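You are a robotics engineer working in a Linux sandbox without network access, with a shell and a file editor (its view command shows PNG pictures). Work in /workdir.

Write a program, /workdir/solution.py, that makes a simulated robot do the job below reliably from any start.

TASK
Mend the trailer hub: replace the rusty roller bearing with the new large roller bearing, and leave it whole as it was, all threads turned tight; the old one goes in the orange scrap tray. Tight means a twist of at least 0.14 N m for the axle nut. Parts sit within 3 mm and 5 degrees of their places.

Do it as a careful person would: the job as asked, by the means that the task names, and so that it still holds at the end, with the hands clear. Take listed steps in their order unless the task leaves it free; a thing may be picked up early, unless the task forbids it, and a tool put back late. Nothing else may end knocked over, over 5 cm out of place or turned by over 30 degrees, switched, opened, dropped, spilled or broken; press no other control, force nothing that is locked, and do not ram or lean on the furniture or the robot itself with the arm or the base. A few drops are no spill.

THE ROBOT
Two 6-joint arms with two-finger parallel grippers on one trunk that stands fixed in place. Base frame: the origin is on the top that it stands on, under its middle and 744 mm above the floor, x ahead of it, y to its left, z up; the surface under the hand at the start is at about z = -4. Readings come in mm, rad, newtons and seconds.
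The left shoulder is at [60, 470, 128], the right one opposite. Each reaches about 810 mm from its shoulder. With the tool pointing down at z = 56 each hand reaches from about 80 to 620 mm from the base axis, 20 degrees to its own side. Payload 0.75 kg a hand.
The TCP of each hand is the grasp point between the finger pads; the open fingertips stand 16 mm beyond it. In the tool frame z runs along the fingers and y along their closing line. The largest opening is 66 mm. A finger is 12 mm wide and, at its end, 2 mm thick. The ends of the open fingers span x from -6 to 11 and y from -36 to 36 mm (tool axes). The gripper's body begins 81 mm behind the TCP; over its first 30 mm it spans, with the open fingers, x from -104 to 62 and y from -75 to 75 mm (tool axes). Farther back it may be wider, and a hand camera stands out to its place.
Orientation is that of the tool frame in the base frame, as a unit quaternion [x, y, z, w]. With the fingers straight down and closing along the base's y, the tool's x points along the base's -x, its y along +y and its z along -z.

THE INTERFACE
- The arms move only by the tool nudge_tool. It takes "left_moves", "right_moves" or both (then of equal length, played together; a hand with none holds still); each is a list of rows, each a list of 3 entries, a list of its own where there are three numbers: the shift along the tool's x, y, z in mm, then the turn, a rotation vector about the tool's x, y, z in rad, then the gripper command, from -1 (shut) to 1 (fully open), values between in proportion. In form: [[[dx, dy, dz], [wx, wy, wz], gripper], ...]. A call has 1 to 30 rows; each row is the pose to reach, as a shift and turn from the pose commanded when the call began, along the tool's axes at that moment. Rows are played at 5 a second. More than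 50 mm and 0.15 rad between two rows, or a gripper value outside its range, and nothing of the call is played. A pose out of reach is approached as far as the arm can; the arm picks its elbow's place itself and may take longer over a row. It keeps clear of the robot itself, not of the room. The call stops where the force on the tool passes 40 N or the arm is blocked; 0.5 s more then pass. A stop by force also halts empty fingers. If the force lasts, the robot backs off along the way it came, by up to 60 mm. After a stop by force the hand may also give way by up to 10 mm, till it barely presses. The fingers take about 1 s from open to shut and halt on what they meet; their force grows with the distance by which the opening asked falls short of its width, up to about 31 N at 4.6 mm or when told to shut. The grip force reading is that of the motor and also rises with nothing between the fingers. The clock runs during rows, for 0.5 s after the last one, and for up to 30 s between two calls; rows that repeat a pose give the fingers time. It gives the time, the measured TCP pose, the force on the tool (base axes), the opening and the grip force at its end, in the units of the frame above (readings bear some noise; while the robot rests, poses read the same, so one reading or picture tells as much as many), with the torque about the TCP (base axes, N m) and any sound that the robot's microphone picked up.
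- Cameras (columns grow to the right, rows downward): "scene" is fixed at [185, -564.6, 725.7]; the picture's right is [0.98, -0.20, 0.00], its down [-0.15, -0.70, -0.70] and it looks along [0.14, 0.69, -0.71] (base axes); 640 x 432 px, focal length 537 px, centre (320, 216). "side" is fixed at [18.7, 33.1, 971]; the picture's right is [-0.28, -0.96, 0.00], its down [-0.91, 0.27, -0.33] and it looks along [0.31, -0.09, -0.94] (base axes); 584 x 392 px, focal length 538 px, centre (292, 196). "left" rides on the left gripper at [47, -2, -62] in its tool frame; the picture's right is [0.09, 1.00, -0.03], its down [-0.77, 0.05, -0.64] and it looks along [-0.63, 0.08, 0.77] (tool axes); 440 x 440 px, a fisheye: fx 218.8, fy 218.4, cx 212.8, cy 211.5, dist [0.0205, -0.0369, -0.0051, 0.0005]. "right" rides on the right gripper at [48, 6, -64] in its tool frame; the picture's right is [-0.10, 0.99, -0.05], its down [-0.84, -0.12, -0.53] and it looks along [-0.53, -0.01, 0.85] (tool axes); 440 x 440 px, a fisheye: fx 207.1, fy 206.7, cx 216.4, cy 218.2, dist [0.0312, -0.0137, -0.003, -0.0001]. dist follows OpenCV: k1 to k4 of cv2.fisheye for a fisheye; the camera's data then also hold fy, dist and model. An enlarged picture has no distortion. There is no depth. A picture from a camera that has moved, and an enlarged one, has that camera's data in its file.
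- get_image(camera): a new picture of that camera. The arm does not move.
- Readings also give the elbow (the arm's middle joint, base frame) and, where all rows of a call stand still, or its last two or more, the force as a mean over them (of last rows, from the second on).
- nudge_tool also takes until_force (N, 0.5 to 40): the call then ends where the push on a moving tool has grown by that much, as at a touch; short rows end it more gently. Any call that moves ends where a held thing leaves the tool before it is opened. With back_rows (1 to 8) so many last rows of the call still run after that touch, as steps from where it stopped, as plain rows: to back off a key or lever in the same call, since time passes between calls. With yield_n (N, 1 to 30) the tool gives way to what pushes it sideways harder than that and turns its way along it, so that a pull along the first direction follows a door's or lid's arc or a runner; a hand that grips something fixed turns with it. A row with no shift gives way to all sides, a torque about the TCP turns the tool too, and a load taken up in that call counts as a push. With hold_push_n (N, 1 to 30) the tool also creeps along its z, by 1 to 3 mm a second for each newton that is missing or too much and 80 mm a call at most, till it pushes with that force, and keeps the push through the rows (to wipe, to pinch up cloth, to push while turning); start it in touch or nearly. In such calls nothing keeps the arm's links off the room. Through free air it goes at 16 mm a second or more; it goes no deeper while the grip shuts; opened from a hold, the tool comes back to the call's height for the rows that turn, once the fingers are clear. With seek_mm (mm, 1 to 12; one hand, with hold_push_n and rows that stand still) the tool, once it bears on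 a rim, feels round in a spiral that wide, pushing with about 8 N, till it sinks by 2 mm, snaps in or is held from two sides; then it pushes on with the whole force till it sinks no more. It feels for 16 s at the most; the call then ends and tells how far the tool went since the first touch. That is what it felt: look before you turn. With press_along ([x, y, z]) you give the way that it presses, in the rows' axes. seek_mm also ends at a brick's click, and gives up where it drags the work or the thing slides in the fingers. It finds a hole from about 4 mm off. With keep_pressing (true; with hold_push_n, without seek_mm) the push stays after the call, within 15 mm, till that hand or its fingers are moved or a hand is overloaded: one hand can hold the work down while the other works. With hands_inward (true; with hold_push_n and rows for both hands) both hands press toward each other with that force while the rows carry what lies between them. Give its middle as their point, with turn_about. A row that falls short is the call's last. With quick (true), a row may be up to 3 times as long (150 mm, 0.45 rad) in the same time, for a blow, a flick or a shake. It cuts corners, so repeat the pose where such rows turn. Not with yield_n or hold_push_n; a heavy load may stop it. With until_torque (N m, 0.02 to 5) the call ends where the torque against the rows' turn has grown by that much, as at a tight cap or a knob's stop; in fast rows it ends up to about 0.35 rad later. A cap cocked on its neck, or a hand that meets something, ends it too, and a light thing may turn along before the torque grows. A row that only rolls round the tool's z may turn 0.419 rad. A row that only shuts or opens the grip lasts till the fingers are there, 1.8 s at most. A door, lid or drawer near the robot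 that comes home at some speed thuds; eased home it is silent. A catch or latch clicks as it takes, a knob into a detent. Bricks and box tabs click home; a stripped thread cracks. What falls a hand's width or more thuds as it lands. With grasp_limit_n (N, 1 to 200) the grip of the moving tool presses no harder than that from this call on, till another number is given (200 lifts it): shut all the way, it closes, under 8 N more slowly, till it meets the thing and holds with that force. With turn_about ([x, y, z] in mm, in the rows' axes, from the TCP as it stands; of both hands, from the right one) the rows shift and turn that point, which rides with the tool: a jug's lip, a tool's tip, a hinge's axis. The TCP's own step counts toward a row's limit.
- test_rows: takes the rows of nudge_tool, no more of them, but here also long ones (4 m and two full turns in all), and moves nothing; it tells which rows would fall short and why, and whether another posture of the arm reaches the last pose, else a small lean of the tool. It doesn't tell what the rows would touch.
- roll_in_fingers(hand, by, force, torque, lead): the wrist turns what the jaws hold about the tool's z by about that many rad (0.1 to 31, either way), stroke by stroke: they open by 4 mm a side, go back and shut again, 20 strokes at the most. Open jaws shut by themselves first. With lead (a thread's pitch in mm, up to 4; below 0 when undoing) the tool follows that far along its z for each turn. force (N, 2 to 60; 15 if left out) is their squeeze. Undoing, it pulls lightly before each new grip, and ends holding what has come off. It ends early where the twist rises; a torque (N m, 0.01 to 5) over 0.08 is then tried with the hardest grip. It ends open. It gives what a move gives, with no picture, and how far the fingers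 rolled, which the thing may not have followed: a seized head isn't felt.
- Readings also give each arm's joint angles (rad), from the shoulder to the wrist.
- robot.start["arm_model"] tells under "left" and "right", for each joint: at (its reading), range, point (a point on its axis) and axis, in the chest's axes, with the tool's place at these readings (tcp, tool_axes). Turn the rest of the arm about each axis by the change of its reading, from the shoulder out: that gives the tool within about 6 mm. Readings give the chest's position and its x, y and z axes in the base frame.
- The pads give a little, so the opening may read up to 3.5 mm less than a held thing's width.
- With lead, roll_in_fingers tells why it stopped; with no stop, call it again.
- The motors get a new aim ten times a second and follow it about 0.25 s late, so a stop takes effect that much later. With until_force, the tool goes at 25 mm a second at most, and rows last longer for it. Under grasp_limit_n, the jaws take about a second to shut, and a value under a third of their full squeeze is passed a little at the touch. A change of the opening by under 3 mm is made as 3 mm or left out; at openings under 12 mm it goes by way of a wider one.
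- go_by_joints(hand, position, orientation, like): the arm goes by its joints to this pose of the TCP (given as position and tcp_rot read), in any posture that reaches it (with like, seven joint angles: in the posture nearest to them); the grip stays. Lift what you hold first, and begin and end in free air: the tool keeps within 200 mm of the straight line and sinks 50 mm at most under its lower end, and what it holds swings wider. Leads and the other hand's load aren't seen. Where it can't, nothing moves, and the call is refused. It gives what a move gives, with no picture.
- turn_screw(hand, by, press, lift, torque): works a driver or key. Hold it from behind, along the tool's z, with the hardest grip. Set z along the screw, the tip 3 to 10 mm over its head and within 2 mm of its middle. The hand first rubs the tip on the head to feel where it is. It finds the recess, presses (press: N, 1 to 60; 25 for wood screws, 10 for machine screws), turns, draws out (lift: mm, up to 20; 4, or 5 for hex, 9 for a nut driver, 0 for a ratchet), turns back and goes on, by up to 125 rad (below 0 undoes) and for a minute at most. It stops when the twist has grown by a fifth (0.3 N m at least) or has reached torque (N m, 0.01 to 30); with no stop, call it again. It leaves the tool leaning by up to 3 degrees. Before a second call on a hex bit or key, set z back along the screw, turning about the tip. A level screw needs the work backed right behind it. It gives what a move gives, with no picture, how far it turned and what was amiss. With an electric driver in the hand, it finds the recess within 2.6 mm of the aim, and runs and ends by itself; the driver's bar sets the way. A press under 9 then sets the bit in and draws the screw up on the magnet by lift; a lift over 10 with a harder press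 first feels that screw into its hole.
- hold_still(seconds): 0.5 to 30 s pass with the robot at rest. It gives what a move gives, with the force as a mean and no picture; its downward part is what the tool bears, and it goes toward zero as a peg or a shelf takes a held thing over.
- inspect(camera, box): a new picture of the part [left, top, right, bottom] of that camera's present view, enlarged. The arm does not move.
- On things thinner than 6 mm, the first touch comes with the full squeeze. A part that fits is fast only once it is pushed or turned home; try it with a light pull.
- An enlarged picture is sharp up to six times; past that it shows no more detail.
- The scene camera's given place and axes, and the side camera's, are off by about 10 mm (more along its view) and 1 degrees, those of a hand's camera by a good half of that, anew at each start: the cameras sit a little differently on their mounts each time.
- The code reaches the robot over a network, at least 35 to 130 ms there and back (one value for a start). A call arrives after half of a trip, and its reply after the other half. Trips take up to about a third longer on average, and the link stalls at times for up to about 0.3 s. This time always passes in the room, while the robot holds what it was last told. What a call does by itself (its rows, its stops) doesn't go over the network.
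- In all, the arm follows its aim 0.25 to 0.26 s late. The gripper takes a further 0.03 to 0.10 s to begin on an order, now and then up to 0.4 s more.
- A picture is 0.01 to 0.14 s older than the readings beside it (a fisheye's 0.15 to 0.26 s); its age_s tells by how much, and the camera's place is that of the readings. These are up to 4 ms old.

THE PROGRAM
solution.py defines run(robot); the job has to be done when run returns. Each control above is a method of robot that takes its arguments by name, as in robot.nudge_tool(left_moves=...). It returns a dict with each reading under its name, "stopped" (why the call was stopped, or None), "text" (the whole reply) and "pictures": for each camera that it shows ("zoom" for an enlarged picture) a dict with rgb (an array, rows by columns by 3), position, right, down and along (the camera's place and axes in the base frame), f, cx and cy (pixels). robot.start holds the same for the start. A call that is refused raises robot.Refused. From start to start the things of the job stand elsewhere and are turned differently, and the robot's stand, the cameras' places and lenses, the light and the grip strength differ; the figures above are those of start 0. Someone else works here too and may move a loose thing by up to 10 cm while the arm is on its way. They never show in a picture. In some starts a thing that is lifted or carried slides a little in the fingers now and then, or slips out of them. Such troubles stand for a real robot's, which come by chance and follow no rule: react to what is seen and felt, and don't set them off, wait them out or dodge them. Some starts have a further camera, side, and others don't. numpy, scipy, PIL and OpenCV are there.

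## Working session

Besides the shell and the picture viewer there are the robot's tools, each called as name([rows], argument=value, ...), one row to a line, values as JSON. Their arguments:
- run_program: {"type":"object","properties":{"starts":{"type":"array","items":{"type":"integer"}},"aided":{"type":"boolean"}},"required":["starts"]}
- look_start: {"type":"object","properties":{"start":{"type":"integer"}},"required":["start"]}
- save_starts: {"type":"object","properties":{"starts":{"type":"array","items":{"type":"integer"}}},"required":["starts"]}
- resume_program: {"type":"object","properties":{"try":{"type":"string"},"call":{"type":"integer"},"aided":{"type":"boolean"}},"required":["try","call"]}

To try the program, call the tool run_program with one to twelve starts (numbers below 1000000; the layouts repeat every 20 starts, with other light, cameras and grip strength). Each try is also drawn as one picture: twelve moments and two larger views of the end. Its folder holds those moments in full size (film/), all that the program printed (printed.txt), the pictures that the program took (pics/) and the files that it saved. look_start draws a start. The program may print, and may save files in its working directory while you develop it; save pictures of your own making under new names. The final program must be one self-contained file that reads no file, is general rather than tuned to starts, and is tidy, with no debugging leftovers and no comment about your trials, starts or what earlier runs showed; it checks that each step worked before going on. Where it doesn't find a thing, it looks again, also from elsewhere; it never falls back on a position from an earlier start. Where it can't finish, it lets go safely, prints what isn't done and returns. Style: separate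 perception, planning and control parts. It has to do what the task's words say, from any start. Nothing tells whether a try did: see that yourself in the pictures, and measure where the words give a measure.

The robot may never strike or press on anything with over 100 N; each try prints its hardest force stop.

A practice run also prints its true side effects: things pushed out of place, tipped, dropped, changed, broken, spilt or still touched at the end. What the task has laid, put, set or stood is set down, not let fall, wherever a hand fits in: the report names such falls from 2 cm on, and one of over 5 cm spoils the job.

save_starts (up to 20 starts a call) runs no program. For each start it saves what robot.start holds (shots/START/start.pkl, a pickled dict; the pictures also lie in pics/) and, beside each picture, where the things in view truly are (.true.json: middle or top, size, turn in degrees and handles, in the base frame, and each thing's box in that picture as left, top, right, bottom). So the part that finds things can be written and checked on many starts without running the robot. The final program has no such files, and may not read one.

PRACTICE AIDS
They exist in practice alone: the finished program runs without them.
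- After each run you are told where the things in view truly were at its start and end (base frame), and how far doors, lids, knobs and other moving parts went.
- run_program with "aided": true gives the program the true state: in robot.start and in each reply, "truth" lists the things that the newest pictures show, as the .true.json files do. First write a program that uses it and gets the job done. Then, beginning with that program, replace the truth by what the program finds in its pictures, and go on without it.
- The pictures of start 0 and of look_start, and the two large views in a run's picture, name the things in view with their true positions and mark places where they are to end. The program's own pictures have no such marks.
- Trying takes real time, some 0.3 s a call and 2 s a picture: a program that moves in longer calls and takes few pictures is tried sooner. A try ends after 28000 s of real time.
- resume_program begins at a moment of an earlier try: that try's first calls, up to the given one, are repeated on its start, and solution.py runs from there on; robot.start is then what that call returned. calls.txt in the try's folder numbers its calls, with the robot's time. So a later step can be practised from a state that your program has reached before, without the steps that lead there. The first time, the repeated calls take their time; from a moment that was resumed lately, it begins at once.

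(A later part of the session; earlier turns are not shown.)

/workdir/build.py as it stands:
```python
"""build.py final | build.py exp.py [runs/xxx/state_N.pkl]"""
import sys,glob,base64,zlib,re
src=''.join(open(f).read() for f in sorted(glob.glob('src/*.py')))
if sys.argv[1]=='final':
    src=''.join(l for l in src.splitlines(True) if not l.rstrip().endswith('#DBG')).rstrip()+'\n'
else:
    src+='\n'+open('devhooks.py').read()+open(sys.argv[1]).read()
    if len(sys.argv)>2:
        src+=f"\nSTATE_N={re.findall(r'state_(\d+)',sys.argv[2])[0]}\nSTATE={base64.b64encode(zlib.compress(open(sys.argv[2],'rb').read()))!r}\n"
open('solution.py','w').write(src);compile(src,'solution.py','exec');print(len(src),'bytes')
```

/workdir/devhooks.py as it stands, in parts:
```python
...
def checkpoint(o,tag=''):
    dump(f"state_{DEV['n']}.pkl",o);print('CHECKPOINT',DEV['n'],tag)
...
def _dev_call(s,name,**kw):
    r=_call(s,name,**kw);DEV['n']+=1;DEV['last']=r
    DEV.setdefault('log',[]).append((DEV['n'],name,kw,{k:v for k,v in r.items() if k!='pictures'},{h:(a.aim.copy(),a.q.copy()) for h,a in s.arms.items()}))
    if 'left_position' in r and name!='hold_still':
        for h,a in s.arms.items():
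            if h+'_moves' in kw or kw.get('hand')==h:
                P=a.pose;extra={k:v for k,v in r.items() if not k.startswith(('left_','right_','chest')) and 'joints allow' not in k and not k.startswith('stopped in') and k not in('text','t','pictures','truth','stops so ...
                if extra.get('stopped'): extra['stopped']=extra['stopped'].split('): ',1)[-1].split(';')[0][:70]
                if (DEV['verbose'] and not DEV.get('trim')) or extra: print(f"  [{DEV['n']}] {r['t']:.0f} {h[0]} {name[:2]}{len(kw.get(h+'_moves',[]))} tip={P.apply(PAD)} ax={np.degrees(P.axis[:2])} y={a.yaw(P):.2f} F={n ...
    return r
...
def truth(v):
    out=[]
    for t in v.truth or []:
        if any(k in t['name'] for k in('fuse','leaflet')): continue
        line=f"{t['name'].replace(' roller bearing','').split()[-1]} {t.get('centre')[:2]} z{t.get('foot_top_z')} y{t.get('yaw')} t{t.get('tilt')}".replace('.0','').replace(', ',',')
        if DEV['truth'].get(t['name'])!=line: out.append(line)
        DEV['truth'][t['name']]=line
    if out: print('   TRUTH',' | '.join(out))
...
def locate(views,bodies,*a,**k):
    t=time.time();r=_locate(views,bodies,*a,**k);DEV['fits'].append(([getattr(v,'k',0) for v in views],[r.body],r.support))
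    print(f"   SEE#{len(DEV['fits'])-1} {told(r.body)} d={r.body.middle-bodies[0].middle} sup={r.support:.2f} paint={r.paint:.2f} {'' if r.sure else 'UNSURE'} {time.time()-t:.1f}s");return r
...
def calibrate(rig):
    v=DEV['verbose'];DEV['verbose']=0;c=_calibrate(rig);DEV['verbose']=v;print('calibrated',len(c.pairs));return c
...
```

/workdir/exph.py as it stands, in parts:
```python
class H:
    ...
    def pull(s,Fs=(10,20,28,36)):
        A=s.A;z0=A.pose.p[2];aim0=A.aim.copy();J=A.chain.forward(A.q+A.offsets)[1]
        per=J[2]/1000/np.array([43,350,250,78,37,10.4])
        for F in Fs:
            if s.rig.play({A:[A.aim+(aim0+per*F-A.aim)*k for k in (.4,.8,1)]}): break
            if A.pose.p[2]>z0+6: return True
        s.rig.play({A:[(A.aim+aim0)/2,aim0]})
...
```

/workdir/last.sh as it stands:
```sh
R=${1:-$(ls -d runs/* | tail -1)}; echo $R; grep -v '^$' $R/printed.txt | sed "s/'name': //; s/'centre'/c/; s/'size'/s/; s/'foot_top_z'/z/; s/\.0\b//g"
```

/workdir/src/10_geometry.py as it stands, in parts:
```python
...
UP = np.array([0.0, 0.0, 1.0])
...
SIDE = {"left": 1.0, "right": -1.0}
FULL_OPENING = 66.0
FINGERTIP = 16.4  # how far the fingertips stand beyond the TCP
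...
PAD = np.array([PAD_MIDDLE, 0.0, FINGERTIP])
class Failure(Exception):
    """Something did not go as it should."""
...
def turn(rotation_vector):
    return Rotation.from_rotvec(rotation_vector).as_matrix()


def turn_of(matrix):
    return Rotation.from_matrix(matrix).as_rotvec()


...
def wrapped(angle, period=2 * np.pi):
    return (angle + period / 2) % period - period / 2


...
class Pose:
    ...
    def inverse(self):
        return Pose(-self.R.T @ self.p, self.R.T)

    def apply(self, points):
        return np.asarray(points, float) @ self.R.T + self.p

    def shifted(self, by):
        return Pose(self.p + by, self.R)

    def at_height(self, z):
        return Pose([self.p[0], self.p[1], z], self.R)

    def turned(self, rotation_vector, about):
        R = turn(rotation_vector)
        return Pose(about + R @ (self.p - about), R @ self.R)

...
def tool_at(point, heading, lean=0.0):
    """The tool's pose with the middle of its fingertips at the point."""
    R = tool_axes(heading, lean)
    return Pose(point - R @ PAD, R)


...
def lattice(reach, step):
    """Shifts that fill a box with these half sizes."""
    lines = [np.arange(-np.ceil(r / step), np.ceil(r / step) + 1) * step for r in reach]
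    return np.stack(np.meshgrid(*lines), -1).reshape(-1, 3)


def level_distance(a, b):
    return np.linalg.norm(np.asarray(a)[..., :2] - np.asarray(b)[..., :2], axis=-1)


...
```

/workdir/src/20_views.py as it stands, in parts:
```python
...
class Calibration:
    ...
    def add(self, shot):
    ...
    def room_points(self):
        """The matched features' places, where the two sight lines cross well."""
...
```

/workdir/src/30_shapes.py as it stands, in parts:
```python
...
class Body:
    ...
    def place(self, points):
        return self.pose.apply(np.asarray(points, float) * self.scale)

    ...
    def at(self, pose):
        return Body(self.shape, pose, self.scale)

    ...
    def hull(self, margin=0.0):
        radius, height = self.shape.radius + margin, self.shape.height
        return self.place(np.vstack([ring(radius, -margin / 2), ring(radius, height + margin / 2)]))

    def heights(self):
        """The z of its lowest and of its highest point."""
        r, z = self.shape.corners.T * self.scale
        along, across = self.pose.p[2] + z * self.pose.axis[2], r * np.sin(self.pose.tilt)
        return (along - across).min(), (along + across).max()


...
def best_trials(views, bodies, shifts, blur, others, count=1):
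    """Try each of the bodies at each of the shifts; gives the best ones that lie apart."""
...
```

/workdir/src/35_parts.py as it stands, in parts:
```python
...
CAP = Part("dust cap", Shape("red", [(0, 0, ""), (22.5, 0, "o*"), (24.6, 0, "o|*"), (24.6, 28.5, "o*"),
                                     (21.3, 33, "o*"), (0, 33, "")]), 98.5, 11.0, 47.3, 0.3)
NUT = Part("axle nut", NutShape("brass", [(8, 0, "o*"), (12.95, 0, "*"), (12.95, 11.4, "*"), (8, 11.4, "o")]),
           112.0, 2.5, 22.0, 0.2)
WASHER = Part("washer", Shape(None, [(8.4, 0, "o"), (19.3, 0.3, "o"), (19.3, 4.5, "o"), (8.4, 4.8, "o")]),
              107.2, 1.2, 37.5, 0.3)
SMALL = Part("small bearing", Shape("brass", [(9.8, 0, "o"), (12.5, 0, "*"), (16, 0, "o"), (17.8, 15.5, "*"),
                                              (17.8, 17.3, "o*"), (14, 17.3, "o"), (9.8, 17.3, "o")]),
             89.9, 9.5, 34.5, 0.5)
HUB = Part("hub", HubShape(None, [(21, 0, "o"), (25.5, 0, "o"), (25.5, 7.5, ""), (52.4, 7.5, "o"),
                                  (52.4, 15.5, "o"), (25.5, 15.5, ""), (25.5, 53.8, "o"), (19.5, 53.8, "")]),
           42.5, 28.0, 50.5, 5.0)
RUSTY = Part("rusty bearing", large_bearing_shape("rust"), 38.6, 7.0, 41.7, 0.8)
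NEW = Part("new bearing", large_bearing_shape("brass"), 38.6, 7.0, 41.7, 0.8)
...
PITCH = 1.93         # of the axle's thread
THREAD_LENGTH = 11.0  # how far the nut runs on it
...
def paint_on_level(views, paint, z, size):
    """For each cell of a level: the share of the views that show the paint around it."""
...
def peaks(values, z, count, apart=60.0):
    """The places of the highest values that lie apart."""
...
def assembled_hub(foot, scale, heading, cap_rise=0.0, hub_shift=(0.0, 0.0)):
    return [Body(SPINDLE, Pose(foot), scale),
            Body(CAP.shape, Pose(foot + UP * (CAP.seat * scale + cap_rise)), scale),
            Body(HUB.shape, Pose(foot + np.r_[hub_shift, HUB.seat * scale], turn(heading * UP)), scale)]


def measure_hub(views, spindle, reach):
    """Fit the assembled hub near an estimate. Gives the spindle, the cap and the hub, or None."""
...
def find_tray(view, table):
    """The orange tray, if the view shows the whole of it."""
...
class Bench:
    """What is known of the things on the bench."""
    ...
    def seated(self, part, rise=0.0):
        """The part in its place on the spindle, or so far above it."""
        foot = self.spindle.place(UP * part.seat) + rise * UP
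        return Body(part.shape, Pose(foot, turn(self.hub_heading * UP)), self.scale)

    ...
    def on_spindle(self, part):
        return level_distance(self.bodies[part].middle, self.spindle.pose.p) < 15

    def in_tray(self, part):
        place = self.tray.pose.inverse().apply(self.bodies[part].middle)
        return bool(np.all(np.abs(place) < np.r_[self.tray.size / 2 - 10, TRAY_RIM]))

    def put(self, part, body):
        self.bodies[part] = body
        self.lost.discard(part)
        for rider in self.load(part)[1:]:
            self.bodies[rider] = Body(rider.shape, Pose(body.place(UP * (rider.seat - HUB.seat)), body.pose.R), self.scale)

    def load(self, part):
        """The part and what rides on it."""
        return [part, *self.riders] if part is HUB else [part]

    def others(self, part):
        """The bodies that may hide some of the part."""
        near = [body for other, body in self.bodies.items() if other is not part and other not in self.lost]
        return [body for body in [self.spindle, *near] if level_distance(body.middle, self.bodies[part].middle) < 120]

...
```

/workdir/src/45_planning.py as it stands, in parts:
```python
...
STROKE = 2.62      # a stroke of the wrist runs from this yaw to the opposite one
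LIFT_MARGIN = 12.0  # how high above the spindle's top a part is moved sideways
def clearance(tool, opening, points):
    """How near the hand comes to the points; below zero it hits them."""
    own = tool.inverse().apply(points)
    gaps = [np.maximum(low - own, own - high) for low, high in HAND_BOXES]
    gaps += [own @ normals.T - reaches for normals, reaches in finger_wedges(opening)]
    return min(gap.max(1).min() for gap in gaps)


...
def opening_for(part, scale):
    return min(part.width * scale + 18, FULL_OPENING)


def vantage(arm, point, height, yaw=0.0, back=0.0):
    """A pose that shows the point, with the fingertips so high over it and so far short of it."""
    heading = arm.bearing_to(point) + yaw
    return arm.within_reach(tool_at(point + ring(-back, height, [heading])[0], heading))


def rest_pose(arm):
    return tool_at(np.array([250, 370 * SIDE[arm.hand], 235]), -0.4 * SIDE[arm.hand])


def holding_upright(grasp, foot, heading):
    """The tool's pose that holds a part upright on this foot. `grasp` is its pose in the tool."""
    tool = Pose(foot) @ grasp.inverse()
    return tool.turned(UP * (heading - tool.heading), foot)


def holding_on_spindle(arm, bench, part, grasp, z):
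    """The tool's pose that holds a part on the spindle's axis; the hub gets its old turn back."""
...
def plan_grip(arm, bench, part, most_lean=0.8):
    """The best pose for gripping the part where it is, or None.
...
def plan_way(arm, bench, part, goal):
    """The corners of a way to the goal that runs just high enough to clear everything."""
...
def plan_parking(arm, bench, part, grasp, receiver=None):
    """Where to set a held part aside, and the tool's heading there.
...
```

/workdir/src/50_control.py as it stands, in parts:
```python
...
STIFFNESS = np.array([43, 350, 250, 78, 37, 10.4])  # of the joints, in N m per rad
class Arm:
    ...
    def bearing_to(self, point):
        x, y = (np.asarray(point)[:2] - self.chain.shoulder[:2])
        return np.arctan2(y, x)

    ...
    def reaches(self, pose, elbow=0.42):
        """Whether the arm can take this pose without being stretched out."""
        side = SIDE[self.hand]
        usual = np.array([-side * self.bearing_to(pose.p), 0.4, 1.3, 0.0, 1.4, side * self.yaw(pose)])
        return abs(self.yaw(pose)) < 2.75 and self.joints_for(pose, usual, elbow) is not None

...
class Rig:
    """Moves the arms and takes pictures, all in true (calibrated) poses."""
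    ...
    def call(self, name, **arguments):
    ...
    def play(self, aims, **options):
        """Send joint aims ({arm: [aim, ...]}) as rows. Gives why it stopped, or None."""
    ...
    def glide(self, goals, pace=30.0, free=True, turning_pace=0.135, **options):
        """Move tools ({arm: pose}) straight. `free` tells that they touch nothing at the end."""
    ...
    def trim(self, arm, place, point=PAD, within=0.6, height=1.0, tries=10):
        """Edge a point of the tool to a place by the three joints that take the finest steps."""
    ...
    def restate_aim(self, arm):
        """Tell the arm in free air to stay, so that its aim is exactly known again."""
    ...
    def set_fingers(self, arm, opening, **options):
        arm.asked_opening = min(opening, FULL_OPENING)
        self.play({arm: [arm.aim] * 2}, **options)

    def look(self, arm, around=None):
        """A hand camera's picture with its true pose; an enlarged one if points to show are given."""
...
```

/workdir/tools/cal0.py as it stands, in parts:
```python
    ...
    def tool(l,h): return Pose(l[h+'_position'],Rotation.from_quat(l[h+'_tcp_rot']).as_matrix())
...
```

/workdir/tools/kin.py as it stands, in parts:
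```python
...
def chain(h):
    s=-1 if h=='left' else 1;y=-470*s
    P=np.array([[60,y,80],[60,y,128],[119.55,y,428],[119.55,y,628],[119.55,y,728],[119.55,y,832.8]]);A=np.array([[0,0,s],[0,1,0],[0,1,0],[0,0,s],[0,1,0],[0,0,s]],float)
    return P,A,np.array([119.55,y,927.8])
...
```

```bash
cd /workdir && sed -i "s/if any(k in t\['name'\] for k in('fuse','leaflet')): continue/if any(k in t['name'] for k in('fuse','leaflet')) or 'centre' not in t: continue/" devhooks.py
cat > src/60_skills.py <<'EOF'
# =============================================================================
# Control: what a hand does with the parts
# =============================================================================


class Hand:
    """Looks at, takes, carries and sets down parts with one arm."""

    def __init__(self, rig, arm, bench):
        self.rig, self.arm, self.bench = rig, arm, bench
        self.part = None   # what it holds
        self.grasp = None  # that part's pose in the tool's frame
        self.width = 0.0   # what the fingers read when they took it

    # ----- moving -----

    def move(self, goal, pace=30.0, free=True, **stops):
        """Go straight to a pose. Tells whether one of the given stops ended the move."""
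        stopped = self.rig.glide({self.arm: goal}, pace, free, **stops)
        self.check_hold(stopped)
        if stopped and not stops:
            raise Failure(f"the {self.arm.hand} hand was stopped: {stopped}")
        return bool(stopped)

    def bear(self, force):
        """Pull (or, below zero, press) with this force. Gives how far the hand rose."""
        before = self.arm.pose.p[2]
        self.check_hold(self.rig.bear(self.arm, force))
        return self.arm.pose.p[2] - before

    def check_hold(self, stopped):
        """Keep track of the held part, and notice when it has left the fingers."""
        part = self.part
        if part is None:
            return
        if stopped:
            self.rig.call("hold_still", seconds=1.0)
        self.bench.put(part, self.bench.bodies[part].at(self.arm.pose @ self.grasp))
        if self.arm.opening < self.width - 8:
            self.part, self.arm.load = None, 0.0
            self.bench.lost.add(part)
            raise Failure(f"the {part.name} slipped out of the fingers")

    def travel(self, goal):
        for pose in plan_way(self.arm, self.bench, self.part, goal):
            self.move(pose, 20.0 if self.part else 30.0)
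        if not self.arm.aim_known:
            self.rig.restate_aim(self.arm)

    def rest(self):
        if level_distance(self.arm.pose.p, rest_pose(self.arm).p) > 30:
            self.travel(rest_pose(self.arm))

    # ----- looking -----

    def glance(self, part, reach, step):
        """Check from where the hand is that the part lies about where it should."""
        body = self.bench.bodies[part]
        view = self.rig.look(self.arm, body.hull(reach + 6))
        doubt = [2, 2, 1, 1, 1, 4]
        sighting = locate([view], [body], lattice([reach, reach, 0], step), step, doubt, self.bench.others(part))
        self.accept(part, sighting)

    def views_around(self, points, yaws=(-1.0, 0.0, 1.0)):
        """Enlarged pictures of the points from several sides."""
        middle = points.mean(0)
        views = []
        self.open(FULL_OPENING)
        for yaw in sorted(yaws, key=lambda yaw: -yaw * self.arm.yaw(self.arm.pose)):
            self.travel(clear_vantage(self.arm, self.bench, middle, yaw))
            views.append(self.rig.look(self.arm, points))
        return views

    def examine(self, part):
        """Measure how high a part sits on the spindle."""
        body = self.bench.bodies[part]
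        body = body.at(Pose(self.bench.spindle.pose.at_height(body.pose.p[2]).p, turn(body.pose.heading * UP)))
        views = self.views_around(body.hull(16))
        shifts = lattice([0, 0, 14], 1.0)
        self.accept(part, locate(views, [body], shifts, 2.0, [1, 1, 2, 2, 2, 4], self.bench.others(part)))
        return self.bench.rise(part)

    def accept(self, part, sighting):
        if not sighting.sure:
            self.bench.lost.add(part)
            raise Failure(f"the {part.name} is not where it was")
        self.bench.put(part, sighting.body)

    def check_grasp(self):
        """See how the held part sits in the fingers."""
        body = self.bench.bodies[self.part]
        view = self.rig.look(self.arm, body.hull(10))
        axes, pivot = view.tool.R, view.tool.apply(PAD - [0, 0, 6])
        trials = [body.turned(axes[:, 1] * angle, pivot) for angle in (0, -0.12, 0.12, -0.25, 0.25)]
        riders = [self.bench.bodies[rider] for rider in self.bench.load(self.part)[1:]]
        sighting = locate([view], trials, lattice([6, 0, 6], 2.0) @ axes.T, 2.0, [2, 0.7, 1.5, 1, 3, 3], riders, axes)
        print('     grasp change', (view.tool.inverse() @ sighting.body.pose).p - self.grasp.p, np.degrees(axes.T @ turn_of(sighting.body.pose.R @ body.pose.R.T)))  #DBG
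        if sighting.sure:
            self.grasp = view.tool.inverse() @ sighting.body.pose
        self.check_hold(None)

    # ----- taking and setting down -----

    def open(self, opening):
        self.part, self.arm.load = None, 0.0
        if abs(self.arm.asked_opening - opening) > 1:
            self.rig.set_fingers(self.arm, opening)

    def shut_on(self, part, **options):
        self.rig.set_fingers(self.arm, 0.0, **options)
        if abs(self.arm.opening - part.width * self.bench.scale) > 4:
            self.bench.lost.add(part)
            raise Failure(f"the fingers missed the {part.name}")
        grasp = self.arm.pose.inverse() @ self.bench.bodies[part].pose
        self.part, self.width = part, self.arm.opening
        self.grasp = grasp.shifted([0, -grasp.apply(UP * part.grip)[1], 0])

    def take(self, part):
        """Grip a part, looking twice on the way down."""
        grip = plan_grip(self.arm, self.bench, part)
        if grip is None:
            raise Failure(f"the {self.arm.hand} hand cannot get at the {part.name}")
        self.open(FULL_OPENING)
        for gap, reach, step in ((40, 16, 2.5), (8, 6, 2.0)):
            top = max(self.bench.bodies[own].heights()[1] for own in self.bench.load(part))
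            self.travel(grip.shifted(UP * (top + gap - grip.apply(PAD)[2])))
            before = self.bench.bodies[part].pose
            self.glance(part, reach, step)
            after = self.bench.bodies[part].pose
            spin = wrapped(after.heading - before.heading, part.shape.PERIOD) if part.shape.PERIOD else 0.0
            grip = grip.turned(spin * UP, before.p).shifted(after.p - before.p)
        self.open(opening_for(part, self.bench.scale))
        self.move(grip, 6.0)
        self.rig.trim(self.arm, grip.apply(PAD))
        self.shut_on(part)

    def lift(self, by=25.0):
        """Lift the held part; from the spindle, till it is clear of the spindle's top."""
        if self.bench.on_spindle(self.part):
            by = self.bench.spindle_top + LIFT_MARGIN - self.bench.bodies[self.part].heights()[0]
        self.arm.load = self.part.weight
        self.move(self.arm.pose.shifted(UP * max(by, 1.0)), 6.0)

    def let_go(self):
        part = self.part
        self.arm.load = 0.0
        self.bear(0.0)
        self.open(opening_for(part, self.bench.scale))
        top = max(self.bench.bodies[own].heights()[1] for own in self.bench.load(part))
        self.move(self.arm.pose.at_height(top + FINGERTIP + 15), 10.0)
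        self.open(FULL_OPENING)

    def set_down(self, foot, heading):
        """Stand the held part on its foot, and see that it stays there."""
        part = self.part
        self.travel(holding_upright(self.grasp, foot + 18 * UP, heading))
        self.check_grasp()
        self.move(holding_upright(self.grasp, foot + 5 * UP, heading), 6.0)
        for sink in (1.0, 3.0, 5.0):
            self.move(holding_upright(self.grasp, foot - sink * UP, heading), 3.0, free=False)
            if self.bench.bodies[part].heights()[0] < foot[2] + 1.0:
                break
        self.let_go()
        self.bench.put(part, self.bench.bodies[part].at(Pose(foot, turn(self.bench.bodies[part].pose.heading * UP))))
        self.glance(part, 8, 2.0)


class Fitter(Hand):
    """A hand that also takes parts off the spindle and puts them on."""

    TIGHT = 0.33  # the twist that the nut is given

    # ----- the parts that slide on -----

    def on_axis(self, z, yaw=None):
        """The pose that holds the part on the spindle's axis with its foot at this height."""
        if yaw is None:
            return holding_on_spindle(self.arm, self.bench, self.part, self.grasp, z)
        foot = self.bench.spindle.pose.at_height(z).p
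        return holding_upright(self.grasp, foot, self.arm.bearing_to(foot) + yaw)

    def centre(self, z, yaw=None, pace=6.0):
        """Bring the held part onto the axis with its foot at this height."""
        self.move(self.on_axis(z, yaw), pace, free=False)
        up = UP * self.part.shape.height * self.bench.scale / 2
        self.rig.trim(self.arm, self.bench.spindle.pose.at_height(z).p + up, self.grasp.apply(up), height=3.0)
        self.check_hold(None)

    def bring_over(self, yaw=None):
        z = self.bench.spindle_top + LIFT_MARGIN
        self.travel(self.on_axis(z, yaw))
        self.check_grasp()
        self.centre(z - 5, yaw)

    def slide_on(self):
        """Lower the held part along the spindle onto its seat."""
        part, bench = self.part, self.bench
        seat = bench.seated(part).pose.p[2]
        self.bring_over()
        for rise in (62, 40, 22, 8):
            if seat + rise < bench.spindle_top:
                self.centre(seat + rise)
        self.move(self.on_axis(seat - 2), 3.0, free=False)
        self.arm.load = 0.0
        self.bear(-6.0)
        self.let_go()

    # ----- the nut -----

    def upright_at(self, z, yaw):
        """The upright tool with its fingertips round the axis at this height."""
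        point = self.bench.spindle.pose.at_height(z).p
        return tool_at(point, self.arm.bearing_to(point) + yaw)

    def stroke(self, yaw, z, most_torque):
        """Turn the held part to this yaw. Gives the angle turned and whether the torque ended it."""
        before = self.arm.yaw(self.arm.pose)
        stopped = self.move(self.upright_at(z, yaw), free=False, until_torque=most_torque)
        return self.arm.yaw(self.arm.pose) - before, stopped

    def grip_nut(self, way):
        """Grip the nut by its flats, with the wrist wound back for a stroke this way."""
        bench = self.bench

        def grip(gap):
            body = bench.bodies[NUT]
            start = -way * (STROKE - 0.4)
            yaw = start + wrapped(body.pose.heading - self.arm.bearing_to(body.middle) - start, NUT.shape.PERIOD)
            return self.upright_at(body.place(UP * NUT.grip)[2] + gap, yaw)

        self.open(opening_for(NUT, bench.scale) + 8)
        if not self.arm.aim_known or level_distance(self.arm.pose.apply(PAD), bench.spindle.pose.p) > 5:
            self.travel(grip(25.0))
        self.move(grip(1.0), 6.0)
        self.glance(NUT, 2, 2.0)
        self.move(grip(0.0), 3.0)
        self.rig.trim(self.arm, grip(0.0).apply(PAD), within=0.8, height=1.2)
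        self.shut_on(NUT)

    def turn_nut(self, way, most_torque):
        """One stroke on the nut; counter-clockwise (1) undoes it. Tells whether the torque ended it."""
        self.grip_nut(way)
        body, lead = self.bench.bodies[NUT], PITCH * self.bench.scale / (2 * np.pi)
        rise = lead * (way * STROKE - self.arm.yaw(self.arm.pose))
        angle, stopped = self.stroke(way * STROKE, body.place(UP * NUT.grip)[2] + rise, most_torque)
        self.bench.put(NUT, body.turned(angle * UP).shifted(angle * lead * UP))
        self.grasp = self.arm.pose.inverse() @ self.bench.bodies[NUT].pose
        return stopped

    def undo_nut(self):
        """Unscrew the nut; ends with the nut in the fingers."""
        self.examine(NUT)
        for _ in range(16):
            near_the_end = self.bench.rise(NUT) > (THREAD_LENGTH - 3) * self.bench.scale
            self.turn_nut(1, 0.25 if near_the_end else 0.8)
            if near_the_end and self.comes_off((6.0, 10.0)):
                return
        raise Failure("the nut does not come off")

    def comes_off(self, forces):
        """Pull at the held part. Tells whether it came."""
        before = self.arm.pose.p[2]
        for force in forces:
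            self.bear(force)
            if self.arm.pose.p[2] > before + 4 + 0.15 * force:
                return True
        self.bear(0.0)
        return False

    def start_nut(self):
        """Set the held nut on the thread and turn it till the thread has it."""
        start = self.bench.seated(NUT, THREAD_LENGTH * self.bench.scale).pose.p[2]
        self.bring_over(STROKE)
        self.move(self.on_axis(start - 2, STROKE), 3.0, free=False)
        self.stroke(-STROKE, self.arm.pose.apply(PAD)[2] - 2.5, 0.2)
        self.let_go()

    def tighten_nut(self):
        """Run the nut down to the washer and give it its twist."""
        self.examine(NUT)
        for _ in range(14):
            if self.turn_nut(-1, 0.2) and self.twist():
                self.let_go()
                return
        raise Failure("the nut does not come tight")

    def twist(self):
        """Twist the gripped nut clockwise by the wrist's spring. Tells whether it withstood that."""
        arm = self.arm
        for _ in range(6):
            before, aim = arm.q[5], arm.aim.copy()
            aim[5] = before - SIDE[arm.hand] * self.TIGHT / STIFFNESS[5]
            self.check_hold(self.rig.play({arm: [aim, aim]}))
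            if abs(arm.q[5] - before) < 0.006 and abs(arm.torque[2]) > 0.7 * self.TIGHT:
                return True
        return False

    # ----- the cap -----

    def pull_cap(self):
        """Pull the cap off; where it holds fast, work it loose by turning."""
        self.take(CAP)
        z = self.arm.pose.apply(PAD)[2]
        for attempt in range(10):
            if self.comes_off((10.0, 18.0, 27.0) if attempt % 3 == 0 else (16.0,)):
                return
            self.open(FULL_OPENING)
            self.move(self.upright_at(z, -STROKE), 4.0)
            self.glance(CAP, 2, 2.0)
            self.rig.trim(self.arm, self.bench.spindle.pose.at_height(z).p, within=0.8, height=2.0)
            self.shut_on(CAP)
            z += 1.0
            self.stroke(STROKE, z, 0.5)
        raise Failure("the cap does not come off")

    def press_cap(self):
        """Push the held cap home and try it with a light pull. Tells whether it is fast."""
        seat = self.bench.seated(CAP).pose.p[2]
        self.bring_over()
        self.centre(seat + 20)
        self.centre(seat + 7)
        self.move(self.on_axis(seat - 1), 3.0, free=False)
        for force in (10.0, 18.0, 25.0, 30.0):
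            self.bear(-force)
        self.bear(0.0)
        fast = not self.comes_off((3.0,))
        self.let_go()
        return fast


EOF
cat >> src/45_planning.py <<'EOF'
def clear_vantage(arm, bench, point, yaw):
    """The lowest pose clear of everything from which the hand's camera shows the point aslant."""
    obstacles = bench.obstacles(None)
    for height in np.arange(25, 200, 10):
        pose = vantage(arm, point, height, yaw, 25 + height / 5)
        if clearance(pose.shifted(-15 * UP), 0.0, obstacles) > 5 and clearance(pose, FULL_OPENING, obstacles) > 15:
            break
    return pose


EOF
cat > src/70_job.py <<'EOF'
# =============================================================================
# The job
# =============================================================================

STACK = (NEW, HUB, SMALL, WASHER, NUT, CAP)


def find_hub(rig, survey):
    """Find the hub by its red cap and measure it from close by. Gives the nearer arm and the bodies."""
    level = CAP.seat + 12
    for cap in peaks(paint_on_level(survey, "red", level, 40), level, 3):
        arm, other = sorted(rig.arms.values(), key=lambda one: level_distance(one.chain.shoulder, cap))
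        rig.glide({other: rest_pose(other)})
        bodies = assembled_hub(cap - (level + 4) * UP, 1.0, 0.0)
        for reach, yaws in ((20, (-0.9, 0.9)), (5, (1.5, 0.5, -0.5, -1.5))):
            spindle, views = bodies[0], []
            for yaw in yaws:
                rig.glide({arm: vantage(arm, spindle.pose.p, 155 + reach, yaw, 40)})
                views.append(rig.look(arm, np.vstack([body.hull(reach + 5) for body in bodies[1:]])))
            bodies = measure_hub(views, spindle, reach)
            if bodies is None:
                break
        else:
            return arm, bodies
    raise Failure("the hub is not to be seen")


class Job:
    """Decides from what lies where which step comes next, and has the hands do it."""

    def __init__(self, robot):
        self.rig = Rig(robot)
        calibration = calibrate(self.rig)
        survey = [shot.view for shot in calibration.shots]
        arm, bodies = find_hub(self.rig, survey)
        self.bench = Bench(*bodies, survey, calibration.room_points())
        self.bench.worker = arm
        self.fitter = Fitter(self.rig, arm, self.bench)
        self.helper = Hand(self.rig, next(one for one in self.rig.arms.values() if one is not arm), self.bench)
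        self.fitted = set()

    def use(self, hand):
        """Get the other hand out of the way."""
        (self.helper if hand is self.fitter else self.fitter).rest()
        return hand

    def nearest_hand(self, point):
        return min((self.fitter, self.helper), key=lambda hand: level_distance(hand.arm.chain.shoulder, point))

    def hand_for(self, point):
        """The fitter if it reaches the point easily, else the nearer hand."""
        arm = self.fitter.arm
        easy = arm.reaches(tool_at(point + 60 * UP, arm.bearing_to(point)))
        return self.fitter if easy else self.nearest_hand(point)

    def next_step(self):
        bench = self.bench
        if bench.lost:
            return self.find, min(bench.lost, key=lambda part: part.seat)
        in_the_way = [part for part in bench.bodies
                      if bench.on_spindle(part) and part not in self.fitted and part not in bench.riders]
        if in_the_way:
            return self.take_off, max(in_the_way, key=lambda part: bench.bodies[part].middle[2])
        if not bench.in_tray(RUSTY):
            return self.scrap, RUSTY
        return next(((self.put_on, part) for part in STACK if part not in self.fitted), None)

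    def find(self, part):
        body = self.bench.bodies[part]
        hand = self.use(self.hand_for(body.middle))
        hand.open(FULL_OPENING)
        body = body.at(Pose(body.pose.at_height(self.bench.table).p, turn(body.pose.heading * UP)))
        views = []
        for yaw in (-0.6, 0.6):
            hand.travel(vantage(hand.arm, body.pose.p, 155, yaw, 60))
            views.append(self.rig.look(hand.arm))
        for trial in best_trials(views, [body], lattice([130, 130, 0], 4.0), 2.0, [], 3):
            close = hand.views_around(trial.hull(20), (-0.6, 0.6))
            sighting = locate(close, [trial], lattice([10, 10, 5], 2.5), 2.5, [3, 3, 2, 2, 2, 4])
            if sighting.sure:
                break
        hand.accept(part, sighting)

    def park(self, hand, receiver=None):
        hand.set_down(*plan_parking(hand.arm, self.bench, hand.part, hand.grasp, receiver and receiver.arm))

    def fetch(self, hand, part):
        """Have the hand lift the part; where it cannot reach, the other hand passes it on."""
        if self.hand_for(self.bench.bodies[part].pose.p) is not hand and not plan_grip(hand.arm, self.bench, part, 0.0):
            giver = self.use(self.helper if hand is self.fitter else self.fitter)
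            giver.take(part)
            giver.lift()
            self.park(giver, hand)
        self.use(hand).take(part)
        hand.lift()

    def take_off(self, part):
        hand = self.use(self.fitter)
        if part is RUSTY:
            return self.scrap(part)
        if part is CAP:
            hand.pull_cap()
        elif part is NUT:
            hand.undo_nut()
        else:
            hand.take(part)
        hand.lift()
        self.park(hand)

    def look_at_tray(self):
        bench = self.bench
        for height, yaw in ((150, 0.0), (150, 0.8), (190, -0.8), (190, 0.0)):
            hand = self.use(self.hand_for(bench.tray.pose.p))
            hand.open(FULL_OPENING)
            hand.travel(vantage(hand.arm, bench.tray.pose.p, height, yaw, 0))
            tray = find_tray(self.rig.look(hand.arm), bench.table)
            if tray is not None:
                bench.tray = tray
                print('   tray', tray.pose.p, tray.size, np.degrees(tray.pose.heading))  #DBG
                return
        raise Failure("the scrap tray is not to be seen")

    def scrap(self, part):
        self.look_at_tray()
        tray = self.bench.tray
        hand = self.hand_for(tray.pose.p)
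        self.fetch(hand, part)
        bearing = hand.arm.bearing_to(tray.pose.p)
        obstacles = self.bench.obstacles(part)
        heading = max(bearing + np.array([0, 0.4, -0.4, 0.8, -0.8, 1.2, -1.2]), key=lambda heading: min(10, clearance(
            holding_upright(hand.grasp, tray.pose.p, heading), opening_for(part, self.bench.scale), obstacles)))
        hand.set_down(tray.pose.p, heading)

    def put_on(self, part):
        hand = self.fitter
        self.fetch(hand, part)
        if part is NUT:
            hand.start_nut()
            hand.tighten_nut()
        elif part is CAP:
            if not hand.press_cap():
                raise Failure("the cap does not hold")
        else:
            hand.slide_on()
        if abs(hand.examine(part)) > 2.0:
            raise Failure(f"the {part.name} is not on its seat")
        self.fitted.update(self.bench.load(part))


EOF
cat > exp.py <<'EOF'
def experiment(robot,job):
    job=job or Job(robot)
    for k in range(STEPS):
        step=job.next_step()
        if step is None: print('DONE');break
        checkpoint(job,f'{step[0].__name__} {step[1].name}')
        step[0](step[1])
    checkpoint(job,'end')
STEPS=1
EOF
python3 build.py exp.py
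```

```text
87722 bytes
```

run_program(starts=[0,8], aided=true)

```text
start 0: the program ran to its end; ended at 117 s after 81 calls; force stops 0; side effects: none; picture: runs/039_start0/film.png
truly, at the start (base frame, mm): large roller bearing middle [280.0, -205.0, 4.0], turned 168.0 degrees; trailer hub middle [348.0, -7.0, 67.0], turned -84.0 degrees; dust cap middle [348.0, -7.0, 114.0], turned -84.0 degrees; scrap top [368.0, 259.0, 0.0], turned -74.0 degrees; orange scrap tray middle [368.0, 259.0, 10.0], turned -74.0 degrees; trailer hub leaflet middle [585.0, 35.0, 127.0], turned -82.0 degrees; orange blade fuse middle [319.0, -362.0, 19.0], turned -135.0 degrees; green blade fuse middle [349.0, -392.0, 19.0], turned -135.0 degrees; green blade fuse middle [278.0, -404.0, 19.0], turned -135.0 degrees; yellow blade fuse middle [308.0, -434.0, 19.0], turned -135.0 degrees; orange blade fuse middle [379.0, -421.0, 19.0], turned -135.0 degrees; fuse stand middle [343.0, -428.0, 5.0], turned -135.0 degrees
truly, at the end (base frame, mm): large roller bearing middle [280.0, -205.0, 4.0], turned 168.0 degrees; trailer hub middle [348.0, -7.0, 67.0], turned -84.0 degrees; dust cap middle [348.0, -7.0, 114.0], turned -84.0 degrees; scrap top [368.0, 259.0, 0.0], turned -74.0 degrees; orange blade fuse middle [319.0, -362.0, 19.0], turned -135.0 degrees; green blade fuse middle [278.0, -404.0, 19.0], turned -135.0 degrees; green blade fuse middle [349.0, -392.0, 19.0], turned -135.0 degrees; yellow blade fuse middle [308.0, -434.0, 19.0], turned -135.0 degrees; fuse stand middle [343.0, -428.0, 5.0], turned -135.0 degrees; orange blade fuse middle [379.0, -421.0, 19.0], turned -135.0 degrees; blue blade fuse middle [409.0, -451.0, 19.0], turned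 -135.0 degrees; orange scrap tray middle [368.0, 259.0, 10.0], turned -74.0 degrees; yellow blade fuse middle [367.0, -493.0, 19.0], turned -135.0 degrees; trailer hub leaflet middle [585.0, 35.0, 127.0], turned -82.0 degrees

start 8: the program ran to its end; ended at 117 s after 81 calls; force stops 0; side effects: none; picture: runs/039_start8/film.png
truly, at the start (base frame, mm): large roller bearing middle [224.0, -212.0, 7.0], turned 179.0 degrees; trailer hub middle [293.0, -76.0, 68.0], turned -89.0 degrees; dust cap middle [293.0, -76.0, 113.0], turned -89.0 degrees; scrap top [295.0, 209.0, 3.0], turned -79.0 degrees; orange scrap tray middle [295.0, 209.0, 13.0], turned -79.0 degrees; trailer hub leaflet middle [520.0, 11.0, 128.0], turned -88.0 degrees; green blade fuse middle [318.0, -515.0, 23.0], turned -86.0 degrees; orange blade fuse middle [275.0, -518.0, 23.0], turned -86.0 degrees; orange blade fuse middle [360.0, -512.0, 23.0], turned -86.0 degrees; blue blade fuse middle [403.0, -509.0, 23.0], turned -86.0 degrees; fuse stand middle [341.0, -544.0, 8.0], turned -86.0 degrees; yellow blade fuse middle [322.0, -576.0, 23.0], turned -86.0 degrees; green blade fuse middle [279.0, -579.0, 23.0], turned -86.0 degrees; red blade fuse middle [365.0, -572.0, 23.0], turned -86.0 degrees
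truly, at the end (base frame, mm): large roller bearing middle [224.0, -212.0, 7.0], turned 179.0 degrees; trailer hub middle [293.0, -76.0, 68.0], turned -89.0 degrees; small roller bearing middle [293.0, -76.0, 96.0], turned -89.0 degrees; dust cap middle [293.0, -76.0, 113.0], turned -89.0 degrees; scrap top [295.0, 209.0, 3.0], turned -79.0 degrees; orange scrap tray middle [295.0, 209.0, 13.0], turned -79.0 degrees; orange blade fuse middle [275.0, -518.0, 23.0], turned -86.0 degrees; green blade fuse middle [318.0, -515.0, 23.0], turned -86.0 degrees; orange blade fuse middle [360.0, -512.0, 23.0], turned -86.0 degrees; blue blade fuse middle [403.0, -509.0, 23.0], turned -86.0 degrees; fuse stand middle [341.0, -544.0, 8.0], turned -86.0 degrees; green blade fuse middle [279.0, -579.0, 23.0], turned -86.0 degrees; yellow blade fuse middle [322.0, -576.0, 23.0], turned -86.0 degrees; red blade fuse middle [365.0, -572.0, 23.0], turned -86.0 degrees; trailer hub leaflet middle [520.0, 11.0, 128.0], turned -88.0 degrees; yellow blade fuse middle [408.0, -569.0, 23.0], turned -86.0 degrees
```

```bash
cd /workdir && for r in $(ls -d runs/* | tail -2); do bash last.sh $r | grep -v '^  \[' | cut -c1-200; done
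```

```text
runs/039_start0
calibrated 7618
   TRUTH large [280,-205] z[-4,12] y168 t0 | hub [348,-7] z[40,95] y-84 t0 | cap [348,-7] z[97,131] y-84 t0 | tray [368,259] z[-4,25] y-74 t0
   SEE#0 dust cap c=[347.2  -5.9] z=97 h=0 t=0 d=[-0.3 -3.4  2.5] sup=0.68 paint=0.98  0.4s
hub [347.4  -5.7  -6.3] 1.027 0.84
   SEE#2 dust cap c=[347.3  -5.8] z=95.3 h=-0 t=0 d=[-0.2 -0.2  0.4] sup=0.75 paint=0.95  0.3s
hub [347.2  -5.8  -6.4] 1.026 0.77
CHECKPOINT 69 find new bearing
   SEE#4 new bearing c=[ 279.5 -203.3] z=-6.3 h=-0 t=1.3 d=[-2.  -0.8  0.6] sup=0.92 paint=0.65  0.2s
CHECKPOINT 81 end
..........
runs/039_start8
calibrated 8635
   TRUTH large [224,-212] z[-1,15] y179 t0 | hub [293,-76] z[41,94] y-89 t0 | cap [293,-76] z[96,130] y-89 t0 | tray [295,209] z[-1,28] y-79 t0
   SEE#0 dust cap c=[294.2 -77. ] z=97.1 h=0 t=0 d=[-0.8 -2.   2.6] sup=0.83 paint=0.72  0.4s
hub [294.1 -77.   -0.3] 0.991 0.81
   SEE#2 dust cap c=[294.1 -77. ] z=97.6 h=-0 t=0 d=[ 0.  -0.   0.2] sup=0.77 paint=0.71  0.3s
hub [294.1 -77.   -0.7] 0.992 0.8
CHECKPOINT 69 find new bearing
   SEE#4 new bearing c=[ 224.5 -212.3] z=-1.5 h=0 t=1.9 d=[-0.5  0.2 -0.1] sup=0.93 paint=0.82  0.2s
CHECKPOINT 81 end
..........
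```

```bash
cd /workdir && sed -i 's/^STEPS=1/STEPS=12/' exp.py && python3 build.py exp.py runs/039_start8/state_81.pkl
```

```text
1110281 bytes
```

resume_program(try="039_start8", call=81, aided=true)

```text
start 8: the program ran to its end; ended at 129 s after 9 calls; force stops 0; side effects: none; picture: runs/040_start8/film.png
truly, at the start (base frame, mm): large roller bearing middle [224.0, -212.0, 7.0], turned 179.0 degrees; trailer hub middle [293.0, -76.0, 68.0], turned -89.0 degrees; dust cap middle [293.0, -76.0, 113.0], turned -89.0 degrees; scrap top [295.0, 209.0, 3.0], turned -79.0 degrees; orange scrap tray middle [295.0, 209.0, 13.0], turned -79.0 degrees; trailer hub leaflet middle [520.0, 11.0, 128.0], turned -88.0 degrees; green blade fuse middle [318.0, -515.0, 23.0], turned -86.0 degrees; orange blade fuse middle [275.0, -518.0, 23.0], turned -86.0 degrees; orange blade fuse middle [360.0, -512.0, 23.0], turned -86.0 degrees; blue blade fuse middle [403.0, -509.0, 23.0], turned -86.0 degrees; fuse stand middle [341.0, -544.0, 8.0], turned -86.0 degrees; yellow blade fuse middle [322.0, -576.0, 23.0], turned -86.0 degrees; green blade fuse middle [279.0, -579.0, 23.0], turned -86.0 degrees; red blade fuse middle [365.0, -572.0, 23.0], turned -86.0 degrees
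truly, at the end (base frame, mm): large roller bearing middle [224.0, -212.0, 7.0], turned 179.0 degrees; trailer hub middle [293.0, -76.0, 68.0], turned -89.0 degrees; dust cap middle [293.0, -76.0, 113.0], turned -89.0 degrees; scrap top [295.0, 209.0, 3.0], turned -79.0 degrees; trailer hub leaflet middle [520.0, 11.0, 128.0], turned -88.0 degrees; orange scrap tray middle [295.0, 209.0, 13.0], turned -79.0 degrees; green blade fuse middle [318.0, -515.0, 23.0], turned -86.0 degrees; orange blade fuse middle [360.0, -512.0, 23.0], turned -86.0 degrees; orange blade fuse middle [275.0, -518.0, 23.0], turned -86.0 degrees; blue blade fuse middle [403.0, -509.0, 23.0], turned -86.0 degrees
```

```bash
cd /workdir && bash last.sh | cut -c1-200 | head -90
```

```text
runs/040_start8
CHECKPOINT 81 take_off axle nut
  [82] 119 r nu9 tip=[262.3 -78.8 151.1] ax=[ 0.1 -0. ] y=-1.05 F=[-2 -7 -2] Tz=-0.01 w=66 
   TRUTH large [224,-212] z[-1,15] y179 t0 | hub [293,-76] z[41,94] y-89 t0 | cap [293,-76] z[96,130] y-89 t0 | tray [295,209] z[-1,28] y-79 t0
  [85] 123 r nu10 tip=[ 278.  -104.2  150.7] ax=[-0.  0.] y=-0.00 F=[3 6 1] Tz=0 w=66 
  [88] 128 r nu10 tip=[ 308.4 -105.9  151.5] ax=[-0. -0.] y=1.05 F=[-3 -4 -1] Tz=-0.02 w=66 
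   SEE#0 axle nut c=[294.8 -76.4] z=122.4 h=16 t=0 d=[ 0.7  0.6 12.1] sup=0.02 paint=0.00 UNSURE 1.2s
Traceback (most recent call last):
  File "solution.py", line 1903, in run
    try: experiment(robot,resumed(robot))
         ~~~~~~~~~~^^^^^^^^^^^^^^^^^^^^^^
  File "solution.py", line 1913, in experiment
    step[0](step[1])
    ~~~~~~~^^^^^^^^^
  File "solution.py", line 1786, in take_off
    hand.undo_nut()
    ~~~~~~~~~~~~~^^
  File "solution.py", line 1604, in undo_nut
    self.examine(NUT)
    ~~~~~~~~~~~~^^^^^
  File "solution.py", line 1432, in examine
    self.accept(part, locate(views, [body], shifts, 2, [1, 1, 2, 2, 2, 4], self.bench.others(part)))
    ~~~~~~~~~~~^^^^^^^^^^^^^^^^^^^^^^^^^^^^^^^^^^^^^^^^^^^^^^^^^^^^^^^^^^^^^^^^^^^^^^^^^^^^^^^^^^^^^^^
  File "solution.py", line 1438, in accept
    raise Failure(f"the {part.name} is not where it was")
<run_path>.Failure: the axle nut is not where it was
..........
```

```bash
cd /workdir && sed -i 's/key=lambda part: bench.bodies\[part\].middle\[2\])/key=lambda part: bench.bodies[part].heights()[1])/' src/70_job.py && python3 build.py exp.py runs/039_start8/state_81.pkl
```

```text
1110284 bytes
```

resume_program(try="039_start8", call=81, aided=true)

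```text
start 8: the program ran to its end; ended at 565 s after 256 calls; force stops 1, the hardest at 40 N; side effects: the hand isn't clear of hb nut; picture: runs/041_start8/film.png
truly, at the start (base frame, mm): large roller bearing middle [224.0, -212.0, 7.0], turned 179.0 degrees; trailer hub middle [293.0, -76.0, 68.0], turned -89.0 degrees; dust cap middle [293.0, -76.0, 113.0], turned -89.0 degrees; scrap top [295.0, 209.0, 3.0], turned -79.0 degrees; orange scrap tray middle [295.0, 209.0, 13.0], turned -79.0 degrees; trailer hub leaflet middle [520.0, 11.0, 128.0], turned -88.0 degrees; green blade fuse middle [318.0, -515.0, 23.0], turned -86.0 degrees; orange blade fuse middle [275.0, -518.0, 23.0], turned -86.0 degrees; orange blade fuse middle [360.0, -512.0, 23.0], turned -86.0 degrees; blue blade fuse middle [403.0, -509.0, 23.0], turned -86.0 degrees; fuse stand middle [341.0, -544.0, 8.0], turned -86.0 degrees; yellow blade fuse middle [322.0, -576.0, 23.0], turned -86.0 degrees; green blade fuse middle [279.0, -579.0, 23.0], turned -86.0 degrees; red blade fuse middle [365.0, -572.0, 23.0], turned -86.0 degrees
truly, at the end (base frame, mm): large roller bearing middle [224.0, -212.0, 7.0], turned 179.0 degrees; trailer hub middle [293.0, -76.0, 68.0], turned -89.0 degrees; small roller bearing middle [293.0, -76.0, 96.0], turned -89.0 degrees; axle washer middle [293.0, -76.0, 107.0], turned -89.0 degrees; axle nut middle [293.0, -76.0, 129.0], turned -151.0 degrees; dust cap middle [207.0, -326.0, 15.0], turned -62.0 degrees; scrap top [295.0, 209.0, 3.0], turned -79.0 degrees; trailer hub leaflet middle [520.0, 11.0, 128.0], turned -88.0 degrees; orange scrap tray middle [295.0, 209.0, 13.0], turned -79.0 degrees
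```

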